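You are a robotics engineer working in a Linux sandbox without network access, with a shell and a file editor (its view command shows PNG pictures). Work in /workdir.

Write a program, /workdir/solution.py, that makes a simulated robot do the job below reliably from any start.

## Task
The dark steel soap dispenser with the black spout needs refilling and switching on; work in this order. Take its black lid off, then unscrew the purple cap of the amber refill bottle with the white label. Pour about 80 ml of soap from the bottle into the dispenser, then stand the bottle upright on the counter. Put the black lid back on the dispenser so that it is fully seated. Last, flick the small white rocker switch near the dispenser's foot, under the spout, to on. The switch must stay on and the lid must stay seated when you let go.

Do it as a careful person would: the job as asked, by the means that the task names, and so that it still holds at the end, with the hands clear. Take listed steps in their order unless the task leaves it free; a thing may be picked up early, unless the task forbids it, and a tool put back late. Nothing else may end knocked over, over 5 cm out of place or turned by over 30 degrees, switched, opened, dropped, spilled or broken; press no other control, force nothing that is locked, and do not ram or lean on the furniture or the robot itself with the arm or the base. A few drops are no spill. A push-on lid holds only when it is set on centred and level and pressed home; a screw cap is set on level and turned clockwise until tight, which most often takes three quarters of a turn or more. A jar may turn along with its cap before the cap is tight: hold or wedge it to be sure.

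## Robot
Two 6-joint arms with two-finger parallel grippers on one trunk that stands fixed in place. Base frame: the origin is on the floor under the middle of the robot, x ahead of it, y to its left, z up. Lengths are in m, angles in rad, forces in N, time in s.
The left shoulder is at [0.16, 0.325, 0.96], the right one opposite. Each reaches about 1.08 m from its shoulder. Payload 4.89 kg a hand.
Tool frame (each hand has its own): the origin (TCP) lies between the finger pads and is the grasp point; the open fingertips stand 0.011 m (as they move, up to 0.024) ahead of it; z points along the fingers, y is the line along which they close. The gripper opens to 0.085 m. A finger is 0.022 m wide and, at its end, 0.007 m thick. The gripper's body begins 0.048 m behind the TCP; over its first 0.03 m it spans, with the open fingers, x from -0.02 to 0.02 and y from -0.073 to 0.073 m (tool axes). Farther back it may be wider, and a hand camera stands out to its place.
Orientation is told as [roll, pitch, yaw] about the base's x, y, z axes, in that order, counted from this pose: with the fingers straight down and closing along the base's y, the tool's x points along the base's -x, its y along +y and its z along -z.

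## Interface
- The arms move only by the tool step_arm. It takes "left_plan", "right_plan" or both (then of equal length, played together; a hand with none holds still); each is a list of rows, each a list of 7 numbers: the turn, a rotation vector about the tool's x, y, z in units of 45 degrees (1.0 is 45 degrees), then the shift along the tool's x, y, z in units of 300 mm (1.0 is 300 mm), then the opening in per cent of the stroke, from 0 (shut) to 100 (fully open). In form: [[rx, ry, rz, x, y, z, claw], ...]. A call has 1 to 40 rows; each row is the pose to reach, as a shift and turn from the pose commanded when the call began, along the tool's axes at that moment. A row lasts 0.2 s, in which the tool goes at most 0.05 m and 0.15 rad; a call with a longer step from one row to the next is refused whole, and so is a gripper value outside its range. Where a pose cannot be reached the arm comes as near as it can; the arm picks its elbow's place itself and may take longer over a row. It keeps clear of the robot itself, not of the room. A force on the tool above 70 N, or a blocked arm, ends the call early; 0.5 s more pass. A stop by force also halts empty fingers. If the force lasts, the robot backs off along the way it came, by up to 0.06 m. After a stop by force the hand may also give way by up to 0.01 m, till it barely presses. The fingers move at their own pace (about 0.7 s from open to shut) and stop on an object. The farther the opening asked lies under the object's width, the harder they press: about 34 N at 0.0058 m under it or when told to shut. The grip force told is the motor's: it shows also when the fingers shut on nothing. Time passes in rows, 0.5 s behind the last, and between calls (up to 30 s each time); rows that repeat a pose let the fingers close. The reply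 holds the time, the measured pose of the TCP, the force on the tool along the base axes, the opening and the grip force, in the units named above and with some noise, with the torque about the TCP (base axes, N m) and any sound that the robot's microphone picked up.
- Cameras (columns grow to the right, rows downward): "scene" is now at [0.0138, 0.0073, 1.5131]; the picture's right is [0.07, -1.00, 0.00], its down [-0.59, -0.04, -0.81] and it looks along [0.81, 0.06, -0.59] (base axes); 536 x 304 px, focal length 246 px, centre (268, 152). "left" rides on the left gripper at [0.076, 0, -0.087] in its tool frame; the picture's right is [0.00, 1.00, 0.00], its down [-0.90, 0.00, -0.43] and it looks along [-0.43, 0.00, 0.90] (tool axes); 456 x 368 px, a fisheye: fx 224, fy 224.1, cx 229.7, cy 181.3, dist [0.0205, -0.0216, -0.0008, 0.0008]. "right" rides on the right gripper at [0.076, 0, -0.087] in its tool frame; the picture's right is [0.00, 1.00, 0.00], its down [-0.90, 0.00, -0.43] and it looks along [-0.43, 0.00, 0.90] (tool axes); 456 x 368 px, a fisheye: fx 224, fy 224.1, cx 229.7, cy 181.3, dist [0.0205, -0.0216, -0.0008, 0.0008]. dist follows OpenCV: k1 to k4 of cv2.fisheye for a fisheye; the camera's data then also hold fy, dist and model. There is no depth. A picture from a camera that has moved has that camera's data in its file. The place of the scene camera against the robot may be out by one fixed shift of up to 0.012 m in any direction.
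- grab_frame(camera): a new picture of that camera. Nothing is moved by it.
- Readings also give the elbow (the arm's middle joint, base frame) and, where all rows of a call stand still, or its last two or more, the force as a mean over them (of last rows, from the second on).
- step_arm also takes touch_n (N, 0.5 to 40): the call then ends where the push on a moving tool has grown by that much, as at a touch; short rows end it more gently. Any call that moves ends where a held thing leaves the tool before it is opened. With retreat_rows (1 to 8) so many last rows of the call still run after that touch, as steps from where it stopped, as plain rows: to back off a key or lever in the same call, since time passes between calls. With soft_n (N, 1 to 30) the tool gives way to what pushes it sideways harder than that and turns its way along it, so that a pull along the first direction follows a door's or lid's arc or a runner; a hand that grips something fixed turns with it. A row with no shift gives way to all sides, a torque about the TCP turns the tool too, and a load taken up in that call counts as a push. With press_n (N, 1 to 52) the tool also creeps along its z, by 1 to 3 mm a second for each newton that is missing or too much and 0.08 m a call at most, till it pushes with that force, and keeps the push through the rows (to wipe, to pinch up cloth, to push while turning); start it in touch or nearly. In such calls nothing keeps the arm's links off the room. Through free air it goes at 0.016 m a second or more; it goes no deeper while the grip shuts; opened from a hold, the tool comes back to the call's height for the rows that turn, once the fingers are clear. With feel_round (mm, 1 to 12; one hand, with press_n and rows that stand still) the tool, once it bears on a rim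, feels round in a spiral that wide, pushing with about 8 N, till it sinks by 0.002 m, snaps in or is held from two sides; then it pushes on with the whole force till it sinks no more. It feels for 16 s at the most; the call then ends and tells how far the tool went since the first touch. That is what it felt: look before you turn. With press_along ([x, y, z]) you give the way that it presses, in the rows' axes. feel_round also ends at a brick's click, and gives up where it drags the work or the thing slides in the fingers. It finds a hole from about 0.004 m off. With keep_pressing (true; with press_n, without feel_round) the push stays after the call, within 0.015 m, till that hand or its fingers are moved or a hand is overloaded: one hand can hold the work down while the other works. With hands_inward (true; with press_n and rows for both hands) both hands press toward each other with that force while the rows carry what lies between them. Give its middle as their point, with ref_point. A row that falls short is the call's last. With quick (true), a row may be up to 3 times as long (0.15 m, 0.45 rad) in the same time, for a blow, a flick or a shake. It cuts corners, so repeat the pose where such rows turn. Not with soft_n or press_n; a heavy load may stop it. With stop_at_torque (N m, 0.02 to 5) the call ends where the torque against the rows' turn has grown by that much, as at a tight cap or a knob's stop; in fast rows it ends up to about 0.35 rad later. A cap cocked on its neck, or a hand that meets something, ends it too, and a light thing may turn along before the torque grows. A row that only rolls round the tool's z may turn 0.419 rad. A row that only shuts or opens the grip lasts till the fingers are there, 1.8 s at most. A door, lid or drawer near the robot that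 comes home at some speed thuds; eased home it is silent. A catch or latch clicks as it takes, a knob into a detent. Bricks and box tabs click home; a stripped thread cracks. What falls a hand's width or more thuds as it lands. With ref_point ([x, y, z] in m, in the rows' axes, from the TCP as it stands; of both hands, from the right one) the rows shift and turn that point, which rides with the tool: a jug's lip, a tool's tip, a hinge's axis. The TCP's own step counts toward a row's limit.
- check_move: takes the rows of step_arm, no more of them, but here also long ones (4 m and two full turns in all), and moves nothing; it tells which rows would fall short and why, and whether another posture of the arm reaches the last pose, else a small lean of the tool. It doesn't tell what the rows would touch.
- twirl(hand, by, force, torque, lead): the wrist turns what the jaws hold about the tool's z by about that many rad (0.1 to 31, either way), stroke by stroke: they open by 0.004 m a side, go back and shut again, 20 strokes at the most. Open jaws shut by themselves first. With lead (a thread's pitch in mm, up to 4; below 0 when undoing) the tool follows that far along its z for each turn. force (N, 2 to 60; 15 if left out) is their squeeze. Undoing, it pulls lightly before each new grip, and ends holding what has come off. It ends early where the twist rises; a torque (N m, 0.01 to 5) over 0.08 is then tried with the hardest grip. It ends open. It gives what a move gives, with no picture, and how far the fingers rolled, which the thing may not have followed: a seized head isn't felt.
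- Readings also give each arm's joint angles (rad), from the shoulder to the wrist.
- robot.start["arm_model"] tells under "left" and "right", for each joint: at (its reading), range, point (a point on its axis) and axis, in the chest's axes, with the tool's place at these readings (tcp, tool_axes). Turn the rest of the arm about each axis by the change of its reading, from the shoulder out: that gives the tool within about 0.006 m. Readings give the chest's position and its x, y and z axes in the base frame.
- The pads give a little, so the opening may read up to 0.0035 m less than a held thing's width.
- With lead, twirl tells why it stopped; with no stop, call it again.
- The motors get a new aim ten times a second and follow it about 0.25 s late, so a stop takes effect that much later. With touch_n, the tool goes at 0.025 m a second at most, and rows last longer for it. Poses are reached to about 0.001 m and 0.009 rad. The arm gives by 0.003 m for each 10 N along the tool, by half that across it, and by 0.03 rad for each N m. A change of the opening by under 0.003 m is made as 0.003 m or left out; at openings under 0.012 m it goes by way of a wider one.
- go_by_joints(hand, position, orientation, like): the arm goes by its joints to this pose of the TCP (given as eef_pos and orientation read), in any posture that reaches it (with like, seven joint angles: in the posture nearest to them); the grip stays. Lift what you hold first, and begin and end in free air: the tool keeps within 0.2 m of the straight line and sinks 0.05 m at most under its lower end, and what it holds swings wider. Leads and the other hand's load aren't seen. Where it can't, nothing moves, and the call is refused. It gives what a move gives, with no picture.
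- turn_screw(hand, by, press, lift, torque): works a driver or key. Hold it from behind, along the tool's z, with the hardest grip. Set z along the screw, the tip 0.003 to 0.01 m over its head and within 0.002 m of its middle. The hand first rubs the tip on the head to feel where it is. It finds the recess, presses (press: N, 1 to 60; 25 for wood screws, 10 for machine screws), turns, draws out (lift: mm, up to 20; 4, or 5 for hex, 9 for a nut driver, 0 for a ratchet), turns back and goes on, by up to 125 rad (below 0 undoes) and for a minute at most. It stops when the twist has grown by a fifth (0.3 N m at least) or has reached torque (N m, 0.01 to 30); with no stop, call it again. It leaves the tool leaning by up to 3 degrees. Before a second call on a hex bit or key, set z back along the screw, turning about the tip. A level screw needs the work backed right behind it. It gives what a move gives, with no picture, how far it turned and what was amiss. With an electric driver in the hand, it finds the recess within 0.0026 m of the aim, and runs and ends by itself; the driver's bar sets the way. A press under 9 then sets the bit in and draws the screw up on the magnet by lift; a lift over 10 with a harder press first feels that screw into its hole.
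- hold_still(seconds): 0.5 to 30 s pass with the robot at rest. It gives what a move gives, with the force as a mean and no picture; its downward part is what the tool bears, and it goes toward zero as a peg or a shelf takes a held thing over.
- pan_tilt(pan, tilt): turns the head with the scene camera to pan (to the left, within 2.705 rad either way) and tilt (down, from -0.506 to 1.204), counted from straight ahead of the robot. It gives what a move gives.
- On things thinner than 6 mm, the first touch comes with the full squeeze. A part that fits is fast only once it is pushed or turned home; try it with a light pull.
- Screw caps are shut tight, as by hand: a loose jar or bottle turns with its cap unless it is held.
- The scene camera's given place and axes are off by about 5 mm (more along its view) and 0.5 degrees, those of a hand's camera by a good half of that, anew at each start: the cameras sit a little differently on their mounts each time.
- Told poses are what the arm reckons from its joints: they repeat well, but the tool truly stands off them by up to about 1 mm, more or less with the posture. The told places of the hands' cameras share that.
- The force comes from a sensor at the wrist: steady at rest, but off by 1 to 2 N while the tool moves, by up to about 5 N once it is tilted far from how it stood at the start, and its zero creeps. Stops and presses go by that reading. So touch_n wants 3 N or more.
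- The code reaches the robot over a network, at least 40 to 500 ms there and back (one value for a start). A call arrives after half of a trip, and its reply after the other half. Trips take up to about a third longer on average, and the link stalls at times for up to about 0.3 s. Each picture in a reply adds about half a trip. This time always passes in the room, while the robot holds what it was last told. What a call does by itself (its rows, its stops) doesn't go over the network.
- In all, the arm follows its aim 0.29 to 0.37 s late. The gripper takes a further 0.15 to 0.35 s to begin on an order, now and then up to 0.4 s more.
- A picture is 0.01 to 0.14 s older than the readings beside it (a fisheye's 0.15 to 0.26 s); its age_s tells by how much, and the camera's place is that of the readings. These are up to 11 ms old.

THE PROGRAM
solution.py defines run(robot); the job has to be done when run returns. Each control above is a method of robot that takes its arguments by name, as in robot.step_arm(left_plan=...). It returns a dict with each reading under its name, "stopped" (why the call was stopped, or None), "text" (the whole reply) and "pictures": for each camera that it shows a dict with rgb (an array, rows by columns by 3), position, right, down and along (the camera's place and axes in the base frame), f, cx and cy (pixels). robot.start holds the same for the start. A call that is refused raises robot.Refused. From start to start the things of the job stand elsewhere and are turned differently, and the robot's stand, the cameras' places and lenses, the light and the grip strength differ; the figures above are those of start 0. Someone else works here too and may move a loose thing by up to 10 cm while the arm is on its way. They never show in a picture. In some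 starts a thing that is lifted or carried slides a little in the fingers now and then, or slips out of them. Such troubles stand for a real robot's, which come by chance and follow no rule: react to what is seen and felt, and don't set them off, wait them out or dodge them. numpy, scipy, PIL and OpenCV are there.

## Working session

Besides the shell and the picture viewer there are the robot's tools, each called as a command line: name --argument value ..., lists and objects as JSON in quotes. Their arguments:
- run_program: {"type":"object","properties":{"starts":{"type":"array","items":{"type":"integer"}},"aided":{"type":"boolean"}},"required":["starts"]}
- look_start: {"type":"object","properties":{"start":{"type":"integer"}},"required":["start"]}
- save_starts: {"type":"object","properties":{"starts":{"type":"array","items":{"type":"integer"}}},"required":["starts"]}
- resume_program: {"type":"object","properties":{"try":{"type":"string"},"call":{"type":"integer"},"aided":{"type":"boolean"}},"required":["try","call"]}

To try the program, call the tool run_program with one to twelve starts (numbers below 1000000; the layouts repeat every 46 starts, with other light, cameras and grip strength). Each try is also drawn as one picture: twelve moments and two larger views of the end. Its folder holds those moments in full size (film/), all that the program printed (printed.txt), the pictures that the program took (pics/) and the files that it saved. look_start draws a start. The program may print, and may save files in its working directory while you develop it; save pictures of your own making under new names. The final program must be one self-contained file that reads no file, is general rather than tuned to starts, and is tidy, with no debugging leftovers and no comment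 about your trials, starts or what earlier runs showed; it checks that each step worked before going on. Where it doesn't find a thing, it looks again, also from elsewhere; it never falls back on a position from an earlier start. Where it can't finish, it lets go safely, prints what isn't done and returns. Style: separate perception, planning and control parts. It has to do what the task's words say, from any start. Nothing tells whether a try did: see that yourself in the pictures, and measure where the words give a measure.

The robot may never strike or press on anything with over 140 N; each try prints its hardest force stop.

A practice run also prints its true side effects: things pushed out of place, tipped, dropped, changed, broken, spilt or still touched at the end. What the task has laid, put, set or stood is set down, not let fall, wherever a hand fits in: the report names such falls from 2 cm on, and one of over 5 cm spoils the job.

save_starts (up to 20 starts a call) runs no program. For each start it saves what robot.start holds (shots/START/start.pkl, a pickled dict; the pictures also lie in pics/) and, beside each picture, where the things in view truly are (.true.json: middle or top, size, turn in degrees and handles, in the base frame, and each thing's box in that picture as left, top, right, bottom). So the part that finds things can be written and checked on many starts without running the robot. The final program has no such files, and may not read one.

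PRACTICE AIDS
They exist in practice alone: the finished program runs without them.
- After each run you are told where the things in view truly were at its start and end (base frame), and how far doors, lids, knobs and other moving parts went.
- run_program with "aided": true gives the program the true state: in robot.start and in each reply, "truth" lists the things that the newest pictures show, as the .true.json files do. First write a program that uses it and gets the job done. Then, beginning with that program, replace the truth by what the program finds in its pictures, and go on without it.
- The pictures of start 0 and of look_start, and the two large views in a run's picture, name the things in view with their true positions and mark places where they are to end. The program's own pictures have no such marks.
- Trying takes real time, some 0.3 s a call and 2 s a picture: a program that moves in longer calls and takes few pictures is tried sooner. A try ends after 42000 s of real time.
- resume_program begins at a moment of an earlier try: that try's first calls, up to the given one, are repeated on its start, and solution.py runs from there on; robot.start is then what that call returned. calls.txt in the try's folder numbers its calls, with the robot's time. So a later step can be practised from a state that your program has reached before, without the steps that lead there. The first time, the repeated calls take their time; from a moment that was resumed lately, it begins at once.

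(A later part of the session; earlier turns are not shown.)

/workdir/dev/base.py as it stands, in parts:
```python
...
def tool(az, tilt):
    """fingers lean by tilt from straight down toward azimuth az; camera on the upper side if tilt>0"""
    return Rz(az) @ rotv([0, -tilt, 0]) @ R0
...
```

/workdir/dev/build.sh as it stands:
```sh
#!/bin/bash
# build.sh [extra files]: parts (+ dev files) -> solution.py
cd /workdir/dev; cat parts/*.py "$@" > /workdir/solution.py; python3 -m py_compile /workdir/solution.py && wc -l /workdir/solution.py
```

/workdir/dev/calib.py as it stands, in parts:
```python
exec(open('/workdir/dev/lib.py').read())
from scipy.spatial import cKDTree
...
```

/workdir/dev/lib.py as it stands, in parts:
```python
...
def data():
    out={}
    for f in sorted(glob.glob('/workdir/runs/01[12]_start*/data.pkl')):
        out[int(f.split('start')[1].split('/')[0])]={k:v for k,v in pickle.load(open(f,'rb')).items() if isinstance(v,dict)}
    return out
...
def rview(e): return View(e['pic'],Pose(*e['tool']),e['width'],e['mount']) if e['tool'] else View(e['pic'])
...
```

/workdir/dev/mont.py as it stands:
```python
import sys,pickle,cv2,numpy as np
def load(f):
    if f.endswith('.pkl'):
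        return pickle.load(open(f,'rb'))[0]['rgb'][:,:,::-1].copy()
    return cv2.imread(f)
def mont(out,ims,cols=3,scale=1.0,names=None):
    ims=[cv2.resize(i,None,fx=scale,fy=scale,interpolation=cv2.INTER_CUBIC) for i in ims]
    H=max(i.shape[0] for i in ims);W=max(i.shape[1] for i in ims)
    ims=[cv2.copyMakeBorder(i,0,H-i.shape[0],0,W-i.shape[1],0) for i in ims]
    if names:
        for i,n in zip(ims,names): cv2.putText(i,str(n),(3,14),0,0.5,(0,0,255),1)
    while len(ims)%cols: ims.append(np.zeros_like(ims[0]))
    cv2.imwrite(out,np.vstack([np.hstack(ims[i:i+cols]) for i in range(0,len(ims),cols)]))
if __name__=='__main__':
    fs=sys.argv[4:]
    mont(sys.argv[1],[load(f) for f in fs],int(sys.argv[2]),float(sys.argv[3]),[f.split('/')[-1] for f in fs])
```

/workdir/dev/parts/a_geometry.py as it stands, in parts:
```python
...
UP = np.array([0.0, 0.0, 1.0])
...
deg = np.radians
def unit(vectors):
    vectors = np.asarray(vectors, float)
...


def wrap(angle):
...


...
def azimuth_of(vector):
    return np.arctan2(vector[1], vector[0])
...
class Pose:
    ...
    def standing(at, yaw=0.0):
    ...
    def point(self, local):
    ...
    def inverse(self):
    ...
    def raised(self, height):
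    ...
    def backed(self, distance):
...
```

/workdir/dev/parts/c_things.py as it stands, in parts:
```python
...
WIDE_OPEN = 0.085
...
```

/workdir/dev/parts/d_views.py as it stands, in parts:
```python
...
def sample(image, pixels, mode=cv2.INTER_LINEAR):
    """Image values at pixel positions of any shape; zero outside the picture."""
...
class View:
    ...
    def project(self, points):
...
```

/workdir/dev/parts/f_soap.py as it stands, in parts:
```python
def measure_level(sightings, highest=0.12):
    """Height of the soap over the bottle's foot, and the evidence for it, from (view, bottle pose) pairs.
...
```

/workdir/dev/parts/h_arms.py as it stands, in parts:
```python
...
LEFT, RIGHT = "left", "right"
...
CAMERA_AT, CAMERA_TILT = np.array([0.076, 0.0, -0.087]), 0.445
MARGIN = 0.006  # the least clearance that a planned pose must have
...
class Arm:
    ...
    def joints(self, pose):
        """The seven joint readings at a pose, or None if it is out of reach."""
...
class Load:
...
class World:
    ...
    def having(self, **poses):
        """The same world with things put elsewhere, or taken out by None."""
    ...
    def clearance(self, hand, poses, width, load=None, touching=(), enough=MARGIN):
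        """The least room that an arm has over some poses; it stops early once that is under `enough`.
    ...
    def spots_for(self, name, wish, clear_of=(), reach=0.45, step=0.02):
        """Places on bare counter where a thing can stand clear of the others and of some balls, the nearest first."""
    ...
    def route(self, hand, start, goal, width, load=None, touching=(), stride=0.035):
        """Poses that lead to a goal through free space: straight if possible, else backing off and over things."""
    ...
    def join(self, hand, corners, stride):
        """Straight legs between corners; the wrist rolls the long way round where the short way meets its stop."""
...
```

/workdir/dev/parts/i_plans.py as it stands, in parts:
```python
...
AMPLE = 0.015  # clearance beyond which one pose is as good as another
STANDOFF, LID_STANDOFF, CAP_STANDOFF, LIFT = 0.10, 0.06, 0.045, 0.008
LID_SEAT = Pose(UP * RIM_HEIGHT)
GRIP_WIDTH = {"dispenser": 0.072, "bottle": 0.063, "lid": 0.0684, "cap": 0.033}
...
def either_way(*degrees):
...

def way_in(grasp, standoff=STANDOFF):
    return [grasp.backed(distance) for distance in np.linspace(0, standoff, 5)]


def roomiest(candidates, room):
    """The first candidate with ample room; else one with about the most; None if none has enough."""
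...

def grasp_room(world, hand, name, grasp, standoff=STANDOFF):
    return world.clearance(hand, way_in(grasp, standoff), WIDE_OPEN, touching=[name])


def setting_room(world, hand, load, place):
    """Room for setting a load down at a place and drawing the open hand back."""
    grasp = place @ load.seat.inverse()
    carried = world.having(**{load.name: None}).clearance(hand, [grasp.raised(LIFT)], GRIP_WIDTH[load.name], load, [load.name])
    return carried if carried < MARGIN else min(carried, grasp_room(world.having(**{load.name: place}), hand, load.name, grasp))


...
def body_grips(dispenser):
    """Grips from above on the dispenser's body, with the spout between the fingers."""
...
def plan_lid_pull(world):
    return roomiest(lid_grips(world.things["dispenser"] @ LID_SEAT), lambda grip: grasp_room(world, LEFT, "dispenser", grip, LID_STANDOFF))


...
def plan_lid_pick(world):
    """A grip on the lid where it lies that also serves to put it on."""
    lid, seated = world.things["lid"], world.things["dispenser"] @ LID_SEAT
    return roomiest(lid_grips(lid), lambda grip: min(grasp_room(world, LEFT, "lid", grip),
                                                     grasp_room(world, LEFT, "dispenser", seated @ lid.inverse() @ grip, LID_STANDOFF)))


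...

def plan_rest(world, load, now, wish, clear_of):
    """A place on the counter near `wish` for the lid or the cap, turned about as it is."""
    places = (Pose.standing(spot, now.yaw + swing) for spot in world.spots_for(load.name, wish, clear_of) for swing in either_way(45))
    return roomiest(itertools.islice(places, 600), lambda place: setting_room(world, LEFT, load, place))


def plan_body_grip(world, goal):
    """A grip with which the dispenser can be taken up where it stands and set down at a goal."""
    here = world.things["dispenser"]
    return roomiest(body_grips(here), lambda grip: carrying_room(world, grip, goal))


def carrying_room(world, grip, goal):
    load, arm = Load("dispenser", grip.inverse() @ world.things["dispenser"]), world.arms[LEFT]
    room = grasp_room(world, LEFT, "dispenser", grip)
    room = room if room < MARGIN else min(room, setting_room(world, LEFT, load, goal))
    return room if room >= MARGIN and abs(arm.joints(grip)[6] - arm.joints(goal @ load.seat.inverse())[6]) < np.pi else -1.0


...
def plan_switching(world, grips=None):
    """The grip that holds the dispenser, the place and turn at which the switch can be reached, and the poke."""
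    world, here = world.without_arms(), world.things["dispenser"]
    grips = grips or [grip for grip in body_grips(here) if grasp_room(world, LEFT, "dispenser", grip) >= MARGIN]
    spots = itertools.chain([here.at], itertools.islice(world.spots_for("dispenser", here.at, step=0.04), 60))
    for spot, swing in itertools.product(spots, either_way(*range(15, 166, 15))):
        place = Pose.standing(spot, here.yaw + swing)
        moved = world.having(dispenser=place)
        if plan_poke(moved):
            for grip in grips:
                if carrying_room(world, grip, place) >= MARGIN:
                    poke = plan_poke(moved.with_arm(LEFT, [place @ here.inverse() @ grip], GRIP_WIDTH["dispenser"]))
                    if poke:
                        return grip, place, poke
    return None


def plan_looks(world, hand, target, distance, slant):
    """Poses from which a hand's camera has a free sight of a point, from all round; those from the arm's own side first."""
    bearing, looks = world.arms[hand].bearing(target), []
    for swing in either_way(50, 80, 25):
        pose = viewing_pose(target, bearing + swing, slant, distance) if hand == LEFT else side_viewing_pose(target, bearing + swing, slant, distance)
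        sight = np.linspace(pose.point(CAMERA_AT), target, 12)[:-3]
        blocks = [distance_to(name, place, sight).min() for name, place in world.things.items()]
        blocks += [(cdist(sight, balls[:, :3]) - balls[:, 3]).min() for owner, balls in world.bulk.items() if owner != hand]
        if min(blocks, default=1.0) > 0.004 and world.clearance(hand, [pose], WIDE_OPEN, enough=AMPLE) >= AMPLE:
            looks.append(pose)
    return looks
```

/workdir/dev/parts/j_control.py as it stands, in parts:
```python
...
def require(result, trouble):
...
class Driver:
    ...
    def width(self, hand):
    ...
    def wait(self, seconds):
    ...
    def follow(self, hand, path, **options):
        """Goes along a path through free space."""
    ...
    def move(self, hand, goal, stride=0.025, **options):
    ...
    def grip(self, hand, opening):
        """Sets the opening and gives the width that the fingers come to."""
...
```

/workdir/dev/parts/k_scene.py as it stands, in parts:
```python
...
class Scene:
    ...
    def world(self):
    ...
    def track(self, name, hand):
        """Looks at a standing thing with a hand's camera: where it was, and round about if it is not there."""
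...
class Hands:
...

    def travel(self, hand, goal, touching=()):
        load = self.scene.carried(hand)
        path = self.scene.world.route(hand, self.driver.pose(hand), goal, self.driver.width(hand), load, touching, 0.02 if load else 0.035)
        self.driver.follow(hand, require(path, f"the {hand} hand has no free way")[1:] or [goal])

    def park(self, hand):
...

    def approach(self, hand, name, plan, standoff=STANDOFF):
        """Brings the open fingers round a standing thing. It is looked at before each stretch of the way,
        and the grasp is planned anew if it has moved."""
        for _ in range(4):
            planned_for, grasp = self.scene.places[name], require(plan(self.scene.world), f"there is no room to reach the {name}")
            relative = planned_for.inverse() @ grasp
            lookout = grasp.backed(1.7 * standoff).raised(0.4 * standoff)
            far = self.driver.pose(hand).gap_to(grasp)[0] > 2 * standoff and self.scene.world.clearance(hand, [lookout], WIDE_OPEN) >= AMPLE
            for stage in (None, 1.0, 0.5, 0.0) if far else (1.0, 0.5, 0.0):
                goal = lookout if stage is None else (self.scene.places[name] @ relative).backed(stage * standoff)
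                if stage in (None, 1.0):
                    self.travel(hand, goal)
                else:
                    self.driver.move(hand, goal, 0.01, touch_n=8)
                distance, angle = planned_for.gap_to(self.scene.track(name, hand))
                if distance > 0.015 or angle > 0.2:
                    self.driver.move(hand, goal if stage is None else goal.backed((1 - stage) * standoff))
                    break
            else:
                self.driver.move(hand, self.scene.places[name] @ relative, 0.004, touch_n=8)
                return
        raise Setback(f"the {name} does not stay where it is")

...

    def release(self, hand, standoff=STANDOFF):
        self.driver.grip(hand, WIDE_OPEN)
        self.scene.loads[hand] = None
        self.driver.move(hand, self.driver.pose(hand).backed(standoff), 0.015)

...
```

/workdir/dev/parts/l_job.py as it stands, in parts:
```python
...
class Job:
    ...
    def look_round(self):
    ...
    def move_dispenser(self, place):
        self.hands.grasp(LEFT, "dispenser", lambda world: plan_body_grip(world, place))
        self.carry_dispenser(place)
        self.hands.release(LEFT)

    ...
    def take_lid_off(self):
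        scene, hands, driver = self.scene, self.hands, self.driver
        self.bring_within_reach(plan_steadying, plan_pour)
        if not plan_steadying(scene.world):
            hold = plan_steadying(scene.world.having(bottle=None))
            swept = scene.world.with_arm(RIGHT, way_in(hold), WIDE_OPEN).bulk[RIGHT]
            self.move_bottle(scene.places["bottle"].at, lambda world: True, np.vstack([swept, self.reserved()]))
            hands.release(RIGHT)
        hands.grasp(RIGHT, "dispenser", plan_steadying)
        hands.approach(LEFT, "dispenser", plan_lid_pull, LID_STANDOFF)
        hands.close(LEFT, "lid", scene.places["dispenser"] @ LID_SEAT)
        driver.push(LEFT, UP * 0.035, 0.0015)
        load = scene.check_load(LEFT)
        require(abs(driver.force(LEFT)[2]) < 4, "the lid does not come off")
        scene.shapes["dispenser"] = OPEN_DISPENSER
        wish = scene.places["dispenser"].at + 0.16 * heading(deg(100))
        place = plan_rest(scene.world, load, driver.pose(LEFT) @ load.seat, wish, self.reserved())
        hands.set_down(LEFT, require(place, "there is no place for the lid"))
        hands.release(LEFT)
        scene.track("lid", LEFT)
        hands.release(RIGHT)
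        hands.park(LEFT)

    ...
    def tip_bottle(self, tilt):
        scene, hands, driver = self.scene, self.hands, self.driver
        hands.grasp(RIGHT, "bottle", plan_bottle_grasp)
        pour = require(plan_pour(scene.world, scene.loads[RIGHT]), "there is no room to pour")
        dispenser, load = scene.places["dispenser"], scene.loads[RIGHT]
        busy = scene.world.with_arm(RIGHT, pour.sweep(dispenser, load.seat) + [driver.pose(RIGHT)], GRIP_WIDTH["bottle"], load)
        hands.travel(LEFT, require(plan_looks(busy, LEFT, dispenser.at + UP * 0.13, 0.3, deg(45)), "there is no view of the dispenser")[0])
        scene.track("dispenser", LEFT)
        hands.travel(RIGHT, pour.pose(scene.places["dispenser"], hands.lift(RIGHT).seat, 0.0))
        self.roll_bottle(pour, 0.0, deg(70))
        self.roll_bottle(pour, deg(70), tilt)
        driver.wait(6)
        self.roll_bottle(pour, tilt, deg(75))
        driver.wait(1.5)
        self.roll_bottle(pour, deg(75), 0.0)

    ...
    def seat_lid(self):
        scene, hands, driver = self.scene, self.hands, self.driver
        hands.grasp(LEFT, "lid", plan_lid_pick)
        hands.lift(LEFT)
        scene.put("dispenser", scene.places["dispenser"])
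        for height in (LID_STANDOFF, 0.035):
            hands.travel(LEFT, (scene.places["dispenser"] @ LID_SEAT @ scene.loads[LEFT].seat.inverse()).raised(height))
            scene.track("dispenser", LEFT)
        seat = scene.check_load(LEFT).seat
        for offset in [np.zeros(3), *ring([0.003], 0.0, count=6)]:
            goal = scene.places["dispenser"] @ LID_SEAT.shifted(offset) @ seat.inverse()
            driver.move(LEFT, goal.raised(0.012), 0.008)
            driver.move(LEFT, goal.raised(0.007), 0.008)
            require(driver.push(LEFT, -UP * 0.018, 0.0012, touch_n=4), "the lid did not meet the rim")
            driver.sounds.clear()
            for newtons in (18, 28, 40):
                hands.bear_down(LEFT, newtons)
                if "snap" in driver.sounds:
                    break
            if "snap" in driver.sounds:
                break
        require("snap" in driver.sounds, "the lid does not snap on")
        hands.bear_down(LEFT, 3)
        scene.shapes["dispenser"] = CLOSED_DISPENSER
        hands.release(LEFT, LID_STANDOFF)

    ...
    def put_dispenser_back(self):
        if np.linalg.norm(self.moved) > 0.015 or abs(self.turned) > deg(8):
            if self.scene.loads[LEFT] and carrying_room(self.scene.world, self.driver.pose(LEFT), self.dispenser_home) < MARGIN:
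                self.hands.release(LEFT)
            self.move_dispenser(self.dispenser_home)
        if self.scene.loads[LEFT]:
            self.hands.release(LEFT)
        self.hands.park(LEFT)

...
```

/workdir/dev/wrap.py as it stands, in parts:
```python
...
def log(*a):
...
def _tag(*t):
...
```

View /workdir/v/m.png

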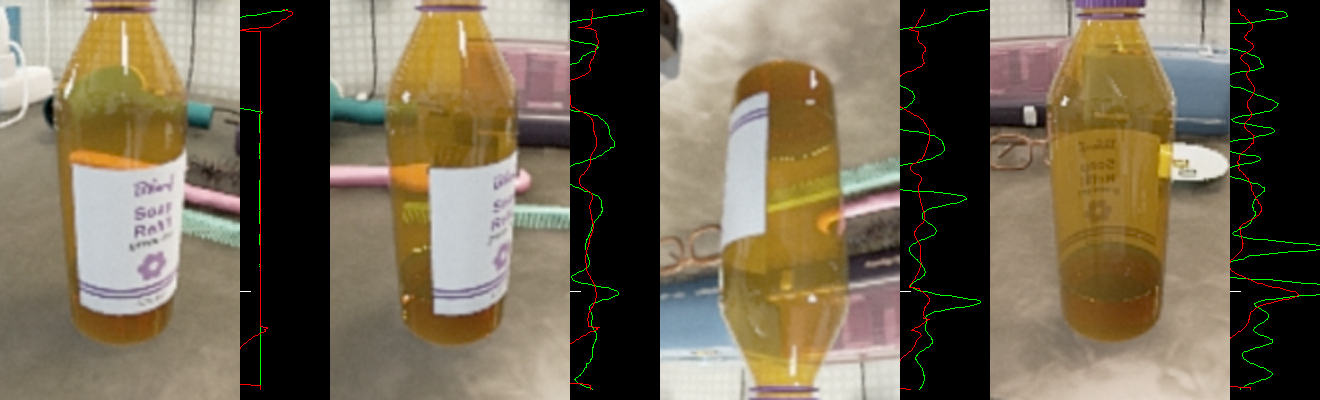

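```bash
cd /workdir/dev; python3 - <<'E'
import re
def sub(f,a,b,n=1):
    s=open(f).read(); assert s.count(a)>=1,(f,a); 
    if n==1: assert s.count(a)==1,(f,a,s.count(a))
    open(f,'w').write(s.replace(a,b))
f='parts/i_plans.py'
sub(f,'STANDOFF, LID_STANDOFF, CAP_STANDOFF, LIFT = 0.10, 0.06, 0.045, 0.008','STANDOFF, CAP_STANDOFF, LIFT = {LEFT: 0.065, RIGHT: 0.10}, 0.045, 0.008')
sub(f,'def way_in(grasp, standoff=STANDOFF):','def way_in(grasp, standoff):')
sub(f,'''def grasp_room(world, hand, name, grasp, standoff=STANDOFF):
    return world.clearance(hand, way_in(grasp, standoff), WIDE_OPEN, touching=[name])


def setting_room(world, hand, load, place):
    """Room for setting a load down at a place and drawing the open hand back."""
    grasp = place @ load.seat.inverse()
    carried = world.having(**{load.name: None}).clearance(hand, [grasp.raised(LIFT)], GRIP_WIDTH[load.name], load, [load.name])
    return carried if carried < MARGIN else min(carried, grasp_room(world.having(**{load.name: place}), hand, load.name, grasp))
''','''def grasp_room(world, hand, name, grasp, standoff=None):
    return world.clearance(hand, way_in(grasp, standoff or STANDOFF[hand]), WIDE_OPEN, touching=[name])


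def holding_room(world, hand, load, place):
    """Room for holding a load just over a place."""
    grasp = (place @ load.seat.inverse()).raised(LIFT)
    return world.having(**{load.name: None}).clearance(hand, [grasp], GRIP_WIDTH[load.name], load, [load.name])


def setting_room(world, hand, load, place):
    """Room for setting a load down at a place and drawing the open hand back."""
    held = holding_room(world, hand, load, place)
    return held if held < MARGIN else min(held, grasp_room(world.having(**{load.name: place}), hand, load.name, place @ load.seat.inverse()))


def can_carry(world, hand, load, start, place):
    goal = (place @ load.seat.inverse()).raised(LIFT)
    return world.having(**{load.name: None}).route(hand, start, goal, GRIP_WIDTH[load.name], load, [load.name]) is not None
''')
sub(f,'"dispenser", grip, LID_STANDOFF))','"dispenser", grip))')
sub(f,'@ grip, LID_STANDOFF)))','@ grip)))')
sub(f,'''def plan_rest(world, load, now, wish, clear_of):
    """A place on the counter near `wish` for the lid or the cap, turned about as it is."""
    places = (Pose.standing(spot, now.yaw + swing) for spot in world.spots_for(load.name, wish, clear_of) for swing in either_way(45))
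    return roomiest(itertools.islice(places, 600), lambda place: setting_room(world, LEFT, load, place))
''','''def plan_rest(world, load, tool, wish, clear_of):
    """A place on the counter near `wish` for what the left hand holds at `tool`, turned about as it is."""
    def room(place):
        found = setting_room(world, LEFT, load, place)
        above = (place @ load.seat.inverse()).at[:2]
        found = min(found, world.clearance(LEFT, [Pose(np.r_[above, tool.at[2]], tool.axes)], GRIP_WIDTH[load.name], load) + MARGIN)
        return found if found < MARGIN or can_carry(world, LEFT, load, tool, place) else -1.0

    spots = itertools.islice(world.spots_for(load.name, wish, clear_of), 200)
    return roomiest((Pose.standing(spot, (tool @ load.seat).yaw + swing) for spot in spots for swing in either_way(45)), room)
''')
sub(f,'''    here = world.things["dispenser"]
    return roomiest(body_grips(here), lambda grip: carrying_room(world, grip, goal))


def carrying_room(world, grip, goal):
    load, arm = Load("dispenser", grip.inverse() @ world.things["dispenser"]), world.arms[LEFT]
    room = grasp_room(world, LEFT, "dispenser", grip)
    room = room if room < MARGIN else min(room, setting_room(world, LEFT, load, goal))
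    return room if room >= MARGIN and abs(arm.joints(grip)[6] - arm.joints(goal @ load.seat.inverse())[6]) < np.pi else -1.0
''','''    def room(grip):
        found = grasp_room(world, LEFT, "dispenser", grip)
        return found if found < MARGIN else min(found, moving_room(world, grip, goal, setting_room))

    return roomiest(body_grips(world.things["dispenser"]), room)


def moving_room(world, grip, goal, room_at_goal):
    """Room at the goal for the dispenser in a grip; none if the wrist would meet its stop on the way."""
    load, arm = Load("dispenser", grip.inverse() @ world.things["dispenser"]), world.arms[LEFT]
    room = room_at_goal(world, LEFT, load, goal)
    return room if room >= MARGIN and abs(arm.joints(grip)[6] - arm.joints(goal @ load.seat.inverse())[6]) < np.pi else -1.0
''')
sub(f,'if carrying_room(world, grip, place) >= MARGIN:','if moving_room(world, grip, place, holding_room) >= MARGIN:')
sub(f,'''def plan_looks(world, hand, target, distance, slant):
    """Poses from which a hand's camera has a free sight of a point, from all round; those from the arm's own side first."""
    bearing, looks = world.arms[hand].bearing(target), []
    for swing in either_way(50, 80, 25):''','''def plan_looks(world, hand, target, distance, slant):
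    """Poses from which a hand's camera has a free sight of a point, from all round; those from the arm's own side first."""
    bearing, looks = world.arms[hand].bearing(target), []
    for swing in either_way(50, 80, 25):''')
f='parts/k_scene.py'
sub(f,'''    def travel(self, hand, goal, touching=()):
        load = self.scene.carried(hand)
        path = self.scene.world.route(hand, self.driver.pose(hand), goal, self.driver.width(hand), load, touching, 0.02 if load else 0.035)
        self.driver.follow(hand, require(path, f"the {hand} hand has no free way")[1:] or [goal])
''','''    def try_travel(self, hand, goal, touching=()):
        """Goes to a pose if there is a free way to it, and tells whether there was."""
        load = self.scene.carried(hand)
        path = self.scene.world.route(hand, self.driver.pose(hand), goal, self.driver.width(hand), load, touching, 0.02 if load else 0.035)
        if path:
            self.driver.follow(hand, path[1:] or [goal])
        return bool(path)

    def travel(self, hand, goal, touching=()):
        require(self.try_travel(hand, goal, touching), f"the {hand} hand has no free way")
''')
sub(f,'''    def approach(self, hand, name, plan, standoff=STANDOFF):
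        """Brings the open fingers round a standing thing. It is looked at before each stretch of the way,
        and the grasp is planned anew if it has moved."""
''','''    def approach(self, hand, name, plan, standoff=None):
        """Brings the open fingers round a standing thing. It is looked at before each stretch of the way,
        and the grasp is planned anew if it has moved."""
        standoff = standoff or STANDOFF[hand]
''')
sub(f,'lookout = grasp.backed(1.7 * standoff).raised(0.4 * standoff)','lookout = grasp.backed(standoff + 0.06).raised(0.03 if hand == RIGHT else 0.0)')
sub(f,'''    def release(self, hand, standoff=STANDOFF):
        self.driver.grip(hand, WIDE_OPEN)
        self.scene.loads[hand] = None
        self.driver.move(hand, self.driver.pose(hand).backed(standoff), 0.015)''','''    def release(self, hand):
        self.driver.grip(hand, WIDE_OPEN)
        self.scene.loads[hand] = None
        self.driver.move(hand, self.driver.pose(hand).backed(STANDOFF[hand]), 0.015)''')
f='parts/l_job.py'
sub(f,'way_in(hold)','way_in(hold, STANDOFF[RIGHT])')
sub(f,'plan_lid_pull, LID_STANDOFF)','plan_lid_pull)')
sub(f,'driver.pose(LEFT) @ load.seat, wish','driver.pose(LEFT), wish',2)
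sub(f,'(LID_STANDOFF, 0.035)','(STANDOFF[LEFT], 0.035)')
sub(f,'hands.release(LEFT, LID_STANDOFF)','hands.release(LEFT)')
sub(f,'carrying_room(self.scene.world, self.driver.pose(LEFT), self.dispenser_home)','moving_room(self.scene.world, self.driver.pose(LEFT), self.dispenser_home, setting_room)')
sub(f,'driver.wait(6)','driver.wait(12)')
E
cat > g1.py <<'E'

def _run(robot):
    job = Job(robot); job.look_round(); s, h = job.scene, job.hands; _ST['step'] = 'looks'
    for hand in (RIGHT, LEFT):
        for slant, dist, z in ((58, .26, .05), (36, .30, .05)):
            looks = plan_looks(s.world, hand, s.places['bottle'].at + UP * z, dist, deg(slant))
            b = s.arms[hand].bearing(s.places['bottle'].at)
            looks.sort(key=lambda p: wrap(azimuth_of(s.places['bottle'].at - p.point(CAMERA_AT)) - b))
            n = 0
            for pose in looks:
                if h.try_travel(hand, pose):
                    try: s.track('bottle', hand); n += 1; _tag('look', slant)
                    except Setback: pass
            log('looks', hand, slant, len(looks), n)
        h.park(hand)
E
./build.sh wrap.py g1.py
```

```text
1814 /workdir/solution.py
```

run_program --starts '[1,2,3,4,5,6,7,9,10,11]' --aided true

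```text
start 1: the program ran to its end; ended at 88 s after 48 calls; force stops 0; side effects: none; picture: runs/023_start1/film.png
truly, at the start (base frame, m): sensor soap dispenser middle [0.812, 0.047, 0.961], turned 5.0 degrees; soap refill bottle middle [0.736, -0.115, 0.974], turned -24.0 degrees; counter top [1.03, -0.38, 0.875], turned -180.0 degrees; bottle cap middle [0.736, -0.115, 1.068], turned -24.0 degrees
truly, at the end (base frame, m): sensor soap dispenser middle [0.812, 0.047, 0.961], turned 5.0 degrees; soap refill bottle middle [0.736, -0.115, 0.974], turned -24.0 degrees; counter top [1.03, -0.38, 0.875], turned -180.0 degrees; bottle cap middle [0.736, -0.115, 1.068], turned -24.0 degrees; dispenser lid middle [0.809, 0.084, 1.032], turned 5.0 degrees; water jug middle [0.832, 0.428, 0.945], turned 20.0 degrees
truly, parts that move: makeup chest top drawer slides from 0 (shut) to 360 (open) mm: 0 at the start, 0 to 0 on the way, 0 at the end; dispenser switch turns from -9 (shut) to 9 (open) degrees: -9 at the start, -9 to -9 on the way, -9 at the end; makeup chest middle drawer slides from 0 (shut) to 360 (open) mm: 0 at the start, 0 to 0 on the way, 0 at the end; care chest top drawer slides from 0 (shut) to 360 (open) mm: 0 at the start, 0 to 0 on the way, 0 at the end

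start 2: the program ran to its end; ended at 78 s after 50 calls; force stops 0; side effects: none; picture: runs/023_start2/film.png
truly, at the start (base frame, m): sensor soap dispenser middle [0.71, 0.143, 0.961], turned -73.0 degrees; soap refill bottle middle [0.674, -0.039, 0.974], turned 5.0 degrees; counter top [0.98, -0.38, 0.875], turned -180.0 degrees; bottle cap middle [0.674, -0.039, 1.068], turned 5.0 degrees
truly, at the end (base frame, m): sensor soap dispenser middle [0.71, 0.143, 0.961], turned -73.0 degrees; soap refill bottle middle [0.674, -0.039, 0.974], turned 5.0 degrees; counter top [0.98, -0.38, 0.875], turned -180.0 degrees; dispenser switch middle [0.705, 0.142, 0.905], turned to -9.0 degrees (shut -9.0, open 9.0); dispenser lid middle [0.746, 0.154, 1.032], turned -73.0 degrees; water jug middle [0.782, 0.428, 0.945], turned 20.0 degrees; bottle cap middle [0.674, -0.039, 1.068], turned 5.0 degrees
truly, parts that move: care chest top drawer slides from 0 (shut) to 360 (open) mm: 0 at the start, 0 to 0 on the way, 0 at the end; dispenser switch turns from -9 (shut) to 9 (open) degrees: -9 at the start, -9 to -9 on the way, -9 at the end; makeup chest top drawer slides from 0 (shut) to 360 (open) mm: 0 at the start, 0 to 0 on the way, 0 at the end

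start 3: the program ran to its end; ended at 57 s after 28 calls; force stops 0; side effects: none; picture: runs/023_start3/film.png
truly, at the start (base frame, m): sensor soap dispenser middle [0.786, 0.146, 0.961], turned -47.0 degrees; soap refill bottle middle [0.899, -0.265, 0.974], turned 177.0 degrees; counter top [1.08, -0.38, 0.875], turned 180.0 degrees; dispenser lid middle [0.813, 0.172, 1.032], turned -47.0 degrees
truly, at the end (base frame, m): sensor soap dispenser middle [0.786, 0.146, 0.961], turned -47.0 degrees; soap refill bottle middle [0.899, -0.265, 0.974], turned 177.0 degrees; counter top [1.08, -0.38, 0.875], turned 180.0 degrees; dispenser lid middle [0.813, 0.172, 1.032], turned -47.0 degrees; bottle cap middle [0.899, -0.265, 1.068], turned 177.0 degrees; water jug middle [0.882, 0.428, 0.945], turned 20.0 degrees
truly, parts that move: makeup chest top drawer slides from 0 (shut) to 360 (open) mm: 0 at the start, 0 to 0 on the way, 0 at the end; makeup chest middle drawer slides from 0 (shut) to 360 (open) mm: 0 at the start, 0 to 0 on the way, 0 at the end; roller switch turns from -9 (shut) to 9 (open) degrees: -9 at the start, -9 to -9 on the way, -9 at the end; dispenser switch turns from -9 (shut) to 9 (open) degrees: -9 at the start, -9 to -9 on the way, -9 at the end; cleaner button slides from 0 (shut) to 3 (open) mm: -0 at the start, -0 to -0 on the way, -0 at the end

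start 4: the program ran to its end; ended at 54 s after 36 calls; force stops 0; side effects: none; picture: runs/023_start4/film.png
truly, at the start (base frame, m): sensor soap dispenser middle [0.828, 0.075, 0.961], turned -116.0 degrees; soap refill bottle middle [0.74, -0.281, 0.974], turned 176.0 degrees; counter top [0.98, -0.38, 0.875], turned -180.0 degrees
truly, at the end (base frame, m): sensor soap dispenser middle [0.828, 0.075, 0.961], turned -116.0 degrees; soap refill bottle middle [0.74, -0.281, 0.974], turned 176.0 degrees; counter top [0.98, -0.38, 0.875], turned -180.0 degrees; dispenser switch middle [0.824, 0.077, 0.905], turned to -9.0 degrees (shut -9.0, open 9.0); bottle cap middle [0.74, -0.281, 1.068], turned 176.0 degrees; water jug middle [0.782, 0.428, 0.945], turned 20.0 degrees; dispenser lid middle [0.862, 0.059, 1.032], turned -116.0 degrees; silver ring middle [0.916, -0.428, 0.882], turned 180.0 degrees
truly, parts that move: makeup chest top drawer slides from 0 (shut) to 360 (open) mm: 0 at the start, 0 to 0 on the way, 0 at the end; makeup chest middle drawer slides from 0 (shut) to 360 (open) mm: 0 at the start, 0 to 0 on the way, 0 at the end; dispenser switch turns from -9 (shut) to 9 (open) degrees: -9 at the start, -9 to -9 on the way, -9 at the end; roller switch turns from -9 (shut) to 9 (open) degrees: -9 at the start, -9 to -9 on the way, -9 at the end

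start 5: the program ran to its end; ended at 71 s after 48 calls; force stops 0; side effects: none; picture: runs/023_start5/film.png
truly, at the start (base frame, m): sensor soap dispenser middle [0.843, 0.248, 0.961], turned -32.0 degrees; soap refill bottle middle [0.783, -0.023, 0.974], turned -174.0 degrees; counter top [1.03, -0.33, 0.875], turned 180.0 degrees; bottle cap middle [0.783, -0.023, 1.068], turned -174.0 degrees
truly, at the end (base frame, m): sensor soap dispenser middle [0.843, 0.248, 0.961], turned -32.0 degrees; soap refill bottle middle [0.783, -0.023, 0.974], turned -174.0 degrees; counter top [1.03, -0.33, 0.875], turned 180.0 degrees; dispenser switch middle [0.84, 0.244, 0.905], turned to -9.0 degrees (shut -9.0, open 9.0); dispenser lid middle [0.863, 0.28, 1.032], turned -32.0 degrees; water jug middle [0.832, 0.478, 0.945], turned 20.0 degrees; bottle cap middle [0.783, -0.023, 1.068], turned -174.0 degrees
truly, parts that move: care chest top drawer slides from 0 (shut) to 360 (open) mm: 0 at the start, 0 to 0 on the way, 0 at the end; makeup chest top drawer slides from 0 (shut) to 360 (open) mm: 0 at the start, 0 to 0 on the way, 0 at the end; dispenser switch turns from -9 (shut) to 9 (open) degrees: -9 at the start, -9 to -9 on the way, -9 at the end; roller switch turns from -9 (shut) to 9 (open) degrees: -9 at the start, -9 to -9 on the way, -9 at the end; makeup chest middle drawer slides from 0 (shut) to 360 (open) mm: 0 at the start, 0 to 0 on the way, 0 at the end; care chest middle drawer slides from 0 (shut) to 360 (open) mm: 0 at the start, 0 to 0 on the way, 0 at the end

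start 6: the program ran to its end; ended at 79 s after 54 calls; force stops 0; side effects: none; picture: runs/023_start6/film.png
truly, at the start (base frame, m): sensor soap dispenser middle [0.854, 0.026, 0.961], turned 32.0 degrees; soap refill bottle middle [0.701, -0.107, 0.974], turned -4.0 degrees; counter top [1.03, -0.33, 0.875], turned -180.0 degrees; bottle cap middle [0.701, -0.107, 1.068], turned -4.0 degrees
truly, at the end (base frame, m): sensor soap dispenser middle [0.854, 0.026, 0.961], turned 32.0 degrees; soap refill bottle middle [0.701, -0.107, 0.974], turned -4.0 degrees; counter top [1.03, -0.33, 0.875], turned -180.0 degrees; bottle cap middle [0.701, -0.107, 1.068], turned -4.0 degrees; dispenser lid middle [0.834, 0.058, 1.032], turned 32.0 degrees; water jug middle [0.832, 0.478, 0.945], turned 20.0 degrees
truly, parts that move: makeup chest top drawer slides from 0 (shut) to 360 (open) mm: 0 at the start, 0 to 0 on the way, 0 at the end; makeup chest middle drawer slides from 0 (shut) to 360 (open) mm: 0 at the start, 0 to 0 on the way, 0 at the end; care chest top drawer slides from 0 (shut) to 360 (open) mm: 0 at the start, 0 to 0 on the way, 0 at the end; roller switch turns from -9 (shut) to 9 (open) degrees: -9 at the start, -9 to -9 on the way, -9 at the end

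start 7: the program ran to its end; ended at 57 s after 34 calls; force stops 0; side effects: none; picture: runs/023_start7/film.png
truly, at the start (base frame, m): sensor soap dispenser middle [0.667, 0.189, 0.961], turned -109.0 degrees; soap refill bottle middle [0.819, -0.258, 0.974], turned -134.0 degrees; dispenser lid middle [0.703, 0.176, 1.032], turned -109.0 degrees
truly, at the end (base frame, m): sensor soap dispenser middle [0.667, 0.189, 0.961], turned -109.0 degrees; soap refill bottle middle [0.819, -0.258, 0.974], turned -134.0 degrees; counter top [0.98, -0.33, 0.875], turned -180.0 degrees; dispenser lid middle [0.703, 0.176, 1.032], turned -109.0 degrees; bottle cap middle [0.819, -0.258, 1.068], turned -135.0 degrees; water jug middle [0.782, 0.478, 0.945], turned 20.0 degrees
truly, parts that move: dispenser switch turns from -9 (shut) to 9 (open) degrees: -9 at the start, -9 to -9 on the way, -9 at the end; makeup chest top drawer slides from 0 (shut) to 360 (open) mm: 0 at the start, 0 to 0 on the way, 0 at the end; makeup chest middle drawer slides from 0 (shut) to 360 (open) mm: 0 at the start, 0 to 0 on the way, 0 at the end; cleaner button slides from 0 (shut) to 3 (open) mm: -0 at the start, -0 to -0 on the way, -0 at the end; roller switch turns from -9 (shut) to 9 (open) degrees: -9 at the start, -9 to -9 on the way, -9 at the end

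start 9: the program ran to its end; ended at 61 s after 36 calls; force stops 0; side effects: none; picture: runs/023_start9/film.png
truly, at the start (base frame, m): sensor soap dispenser middle [0.814, 0.197, 0.961], turned -179.0 degrees; soap refill bottle middle [0.722, -0.293, 0.974], turned -33.0 degrees; counter top [1.03, -0.33, 0.875], turned -180.0 degrees; bottle cap middle [0.722, -0.293, 1.068], turned -33.0 degrees
truly, at the end (base frame, m): sensor soap dispenser middle [0.814, 0.197, 0.961], turned -179.0 degrees; soap refill bottle middle [0.722, -0.293, 0.974], turned -33.0 degrees; counter top [1.03, -0.33, 0.875], turned -180.0 degrees; bottle cap middle [0.722, -0.293, 1.068], turned -33.0 degrees; dispenser lid middle [0.815, 0.16, 1.032], turned -179.0 degrees; water jug middle [0.832, 0.478, 0.945], turned 20.0 degrees
truly, parts that move: makeup chest top drawer slides from 0 (shut) to 360 (open) mm: 0 at the start, 0 to 0 on the way, 0 at the end; makeup chest middle drawer slides from 0 (shut) to 360 (open) mm: 0 at the start, 0 to 0 on the way, 0 at the end; roller switch turns from -9 (shut) to 9 (open) degrees: -9 at the start, -9 to -9 on the way, -9 at the end; cleaner button slides from 0 (shut) to 3 (open) mm: -0 at the start, -0 to -0 on the way, -0 at the end

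start 10: the program ran to its end; ended at 54 s after 32 calls; force stops 0; side effects: none; picture: runs/023_start10/film.png
truly, at the start (base frame, m): sensor soap dispenser middle [0.882, 0.229, 0.961], turned -16.0 degrees; soap refill bottle middle [0.897, -0.245, 0.974], turned 163.0 degrees; counter top [1.08, -0.33, 0.875], turned -180.0 degrees
truly, at the end (base frame, m): sensor soap dispenser middle [0.882, 0.229, 0.961], turned -16.0 degrees; soap refill bottle middle [0.897, -0.245, 0.974], turned 163.0 degrees; counter top [1.08, -0.33, 0.875], turned -180.0 degrees; dispenser lid middle [0.892, 0.265, 1.032], turned -16.0 degrees; bottle cap middle [0.897, -0.245, 1.068], turned 163.0 degrees; water jug middle [0.882, 0.478, 0.945], turned 20.0 degrees
truly, parts that move: makeup chest top drawer slides from 0 (shut) to 360 (open) mm: 0 at the start, 0 to 0 on the way, 0 at the end; makeup chest middle drawer slides from 0 (shut) to 360 (open) mm: 0 at the start, 0 to 0 on the way, 0 at the end; roller switch turns from -9 (shut) to 9 (open) degrees: -9 at the start, -9 to -9 on the way, -9 at the end; dispenser switch turns from -9 (shut) to 9 (open) degrees: -9 at the start, -9 to -9 on the way, -9 at the end; cleaner button slides from 0 (shut) to 3 (open) mm: -0 at the start, -0 to -0 on the way, -0 at the end

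start 11: the program ran to its end; ended at 64 s after 32 calls; force stops 0; side effects: none; picture: runs/023_start11/film.png
truly, at the start (base frame, m): sensor soap dispenser middle [0.794, 0.13, 0.961], turned -84.0 degrees; soap refill bottle middle [0.845, -0.215, 0.974], turned -154.0 degrees; counter top [1.03, -0.33, 0.875], turned -180.0 degrees
truly, at the end (base frame, m): sensor soap dispenser middle [0.794, 0.13, 0.961], turned -84.0 degrees; soap refill bottle middle [0.845, -0.215, 0.974], turned -154.0 degrees; counter top [1.03, -0.33, 0.875], turned -180.0 degrees; dispenser switch middle [0.789, 0.13, 0.905], turned to -9.0 degrees (shut -9.0, open 9.0); bottle cap middle [0.845, -0.215, 1.068], turned -154.0 degrees; dispenser lid middle [0.831, 0.134, 1.032], turned -84.0 degrees; water jug middle [0.832, 0.478, 0.945], turned 20.0 degrees
truly, parts that move: makeup chest top drawer slides from 0 (shut) to 360 (open) mm: 0 at the start, 0 to 0 on the way, 0 at the end; makeup chest middle drawer slides from 0 (shut) to 360 (open) mm: 0 at the start, 0 to 0 on the way, 0 at the end; dispenser switch turns from -9 (shut) to 9 (open) degrees: -9 at the start, -9 to -9 on the way, -9 at the end; cleaner button slides from 0 (shut) to 3 (open) mm: -0 at the start, -0 to -0 on the way, -0 at the end; roller switch turns from -9 (shut) to 9 (open) degrees: -9 at the start, -9 to -9 on the way, -9 at the end
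```

```bash
cd /workdir/dev; cat > lv.py <<'E'
exec(open('/workdir/dev/lib.py').read())
def looks():
    out=[]
    for f in sorted(glob.glob('/workdir/runs/023_start*'),key=lambda s:int(s.split('start')[1])):
        R=pickle.load(open(f+'/data.pkl','rb')); n=int(f.split('start')[1])
        for e in R['views']:
            t=e.get('tags',[])
            if t and t[-1][0]=='look':
                b=Pose(*t[0][2:]); v=rview(e); yaw=e['truth']['soap refill bottle']['yaw']
                out.append(dict(n=n,v=v,b=b,slant=t[-1][1],hand=e['camera'],rel=np.degrees(wrap(azimuth_of(v.eye-b.at)-np.radians(yaw+180)))))
    return out
def crop(l,size=(100,170)):
    v,b=l['v'],l['b']; eye=v.eye; f=unit(b.point(UP*.085)-eye); r=unit(np.cross(f,UP)); d=np.cross(f,r)
    xs=np.linspace(-.05,.05,size[0]); ys=np.linspace(-.085,.085,size[1])
    P=b.point(UP*.085)+xs[None,:,None]*r+ys[:,None,None]*d
    im=(255*(sample(v.rgb,v.project(P),cv2.INTER_CUBIC)[...,::-1]/255.)**(1/1.4)).astype(np.uint8).copy()
    cv2.putText(im,f"{l['n']}{l['hand'][0]}{l['rel']:.0f}",(1,10),0,.35,(0,255,0)); return im
def sheet(ims,cols):
    while len(ims)%cols: ims.append(ims[0]*0)
    cv2.imwrite('/workdir/v/m.png',np.vstack([np.hstack(ims[k:k+cols]) for k in range(0,len(ims),cols)]))
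E
cat > /tmp/a.py <<'E'
exec(open('/workdir/dev/lv.py').read())
L=looks()
for n in sorted({l['n'] for l in L}):
    for sl in (58,36):
        print(n,sl,' '.join(f"{l['hand'][0]}{l['rel']:.0f}:{m[0]*1000:.1f}/{m[1]:.1f}" for l in L if l['n']==n and l['slant']==sl for m in [measure_level([(l['v'],l['b'])],.105)]))
sel=[l for l in L if l['slant']==36][::2][:24]+[l for l in L if l['slant']==58][::3][:24]
sheet([crop(l) for l in sel],12)
E
python3 /tmp/a.py
```

```text
1 58 r23:96.9/0.7 r48:96.3/1.3 r74:104.2/0.0 l-39:32.5/1.5 l-14:33.8/1.9 l11:33.0/0.5 l36:32.7/0.0 l67:106.0/3.1
1 36 r-2:35.6/0.9 r23:27.1/0.9 r48:81.6/0.1 r73:70.8/0.1 l-64:35.2/1.4 l-39:35.3/2.4 l-14:35.1/0.6 l11:29.8/0.7 l36:18.3/0.1
2 58 r2:33.1/2.0 r27:106.1/0.8 r52:22.4/0.1 l-42:34.7/3.1 l-16:33.3/1.3 l8:33.8/0.3 l38:33.8/0.7
2 36 r-22:28.9/0.6 r2:32.6/0.7 r27:33.0/0.1 r52:73.9/0.0 l-122:33.4/1.7 l-92:33.1/1.4 l-67:33.2/0.4 l-42:21.7/0.0 l-16:34.7/0.0 l8:32.9/0.2 l39:85.7/0.0
3 58 r169:33.4/0.9 r-165:34.2/4.7 r-140:34.5/4.5 l144:87.3/0.2
3 36 r170:32.7/0.7 r-165:35.0/2.3 r-140:34.2/2.0
4 58 r171:32.6/1.2 r-165:33.3/4.1 l87:100.0/0.0 l111:104.4/0.0 l137:34.1/0.2 l162:86.7/0.8 l-173:33.6/4.6
4 36 r146:37.2/0.3 r170:33.2/0.7 r-164:33.9/1.0 r-139:33.0/1.5
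5 58 r178:34.1/2.6 r-157:34.0/3.4 r-132:33.6/4.5 l93:21.5/0.3 l118:21.7/0.2 l144:34.8/1.2 l168:34.9/2.6 l-167:34.7/2.2 l-137:35.0/4.8
5 36 r178:33.9/0.9 r-157:33.6/2.2 r-132:33.7/2.3 l93:16.4/0.2 l119:18.2/0.0 l143:33.4/0.2 l168:34.6/0.6 l-167:33.9/1.7
6 58 r5:32.4/0.3 r30:101.9/1.9 r55:21.5/0.1 l-86:34.2/3.1 l-61:33.6/2.5 l-36:33.6/1.6 l-11:33.5/2.4 l14:100.6/0.2 l44:96.7/0.2
6 36 r-19:95.8/0.1 r5:29.1/0.4 r30:15.3/0.0 r56:72.6/0.1 l-116:33.0/1.3 l-86:32.9/0.9 l-61:32.4/1.8 l-36:32.9/0.2 l-11:34.4/0.6 l14:31.5/0.2 l44:69.3/0.2
7 58 r121:98.0/1.1 r146:33.8/0.9 r171:33.9/2.9 l67:106.8/0.2 l92:21.6/0.3 l117:99.9/0.9
7 36 r96:91.4/1.0 r121:104.8/0.9 r146:33.7/0.5 r171:33.8/1.4
9 58 r19:32.3/0.0 r44:21.0/0.3 l-66:34.1/3.5 l-41:34.2/4.2 l-15:34.3/2.1 l10:91.7/0.5 l36:33.2/1.0
9 36 r-6:24.5/0.6 r19:83.2/0.2 r45:78.3/0.1 r70:74.4/0.0
10 58 r-177:33.4/2.1 r-152:33.1/3.8 r-126:33.0/3.8 l133:35.3/0.3 l159:32.6/1.2 l-177:33.5/2.7
10 36 r-177:33.9/1.0 r-152:33.3/1.4 r-127:31.8/1.3
11 58 r143:105.5/0.3 r168:34.2/2.9 r-167:34.5/5.1 l90:17.9/0.4 l115:21.0/0.4 l140:104.0/0.3
11 36 r143:35.8/0.4 r168:34.8/1.9 r-167:34.9/2.0
```

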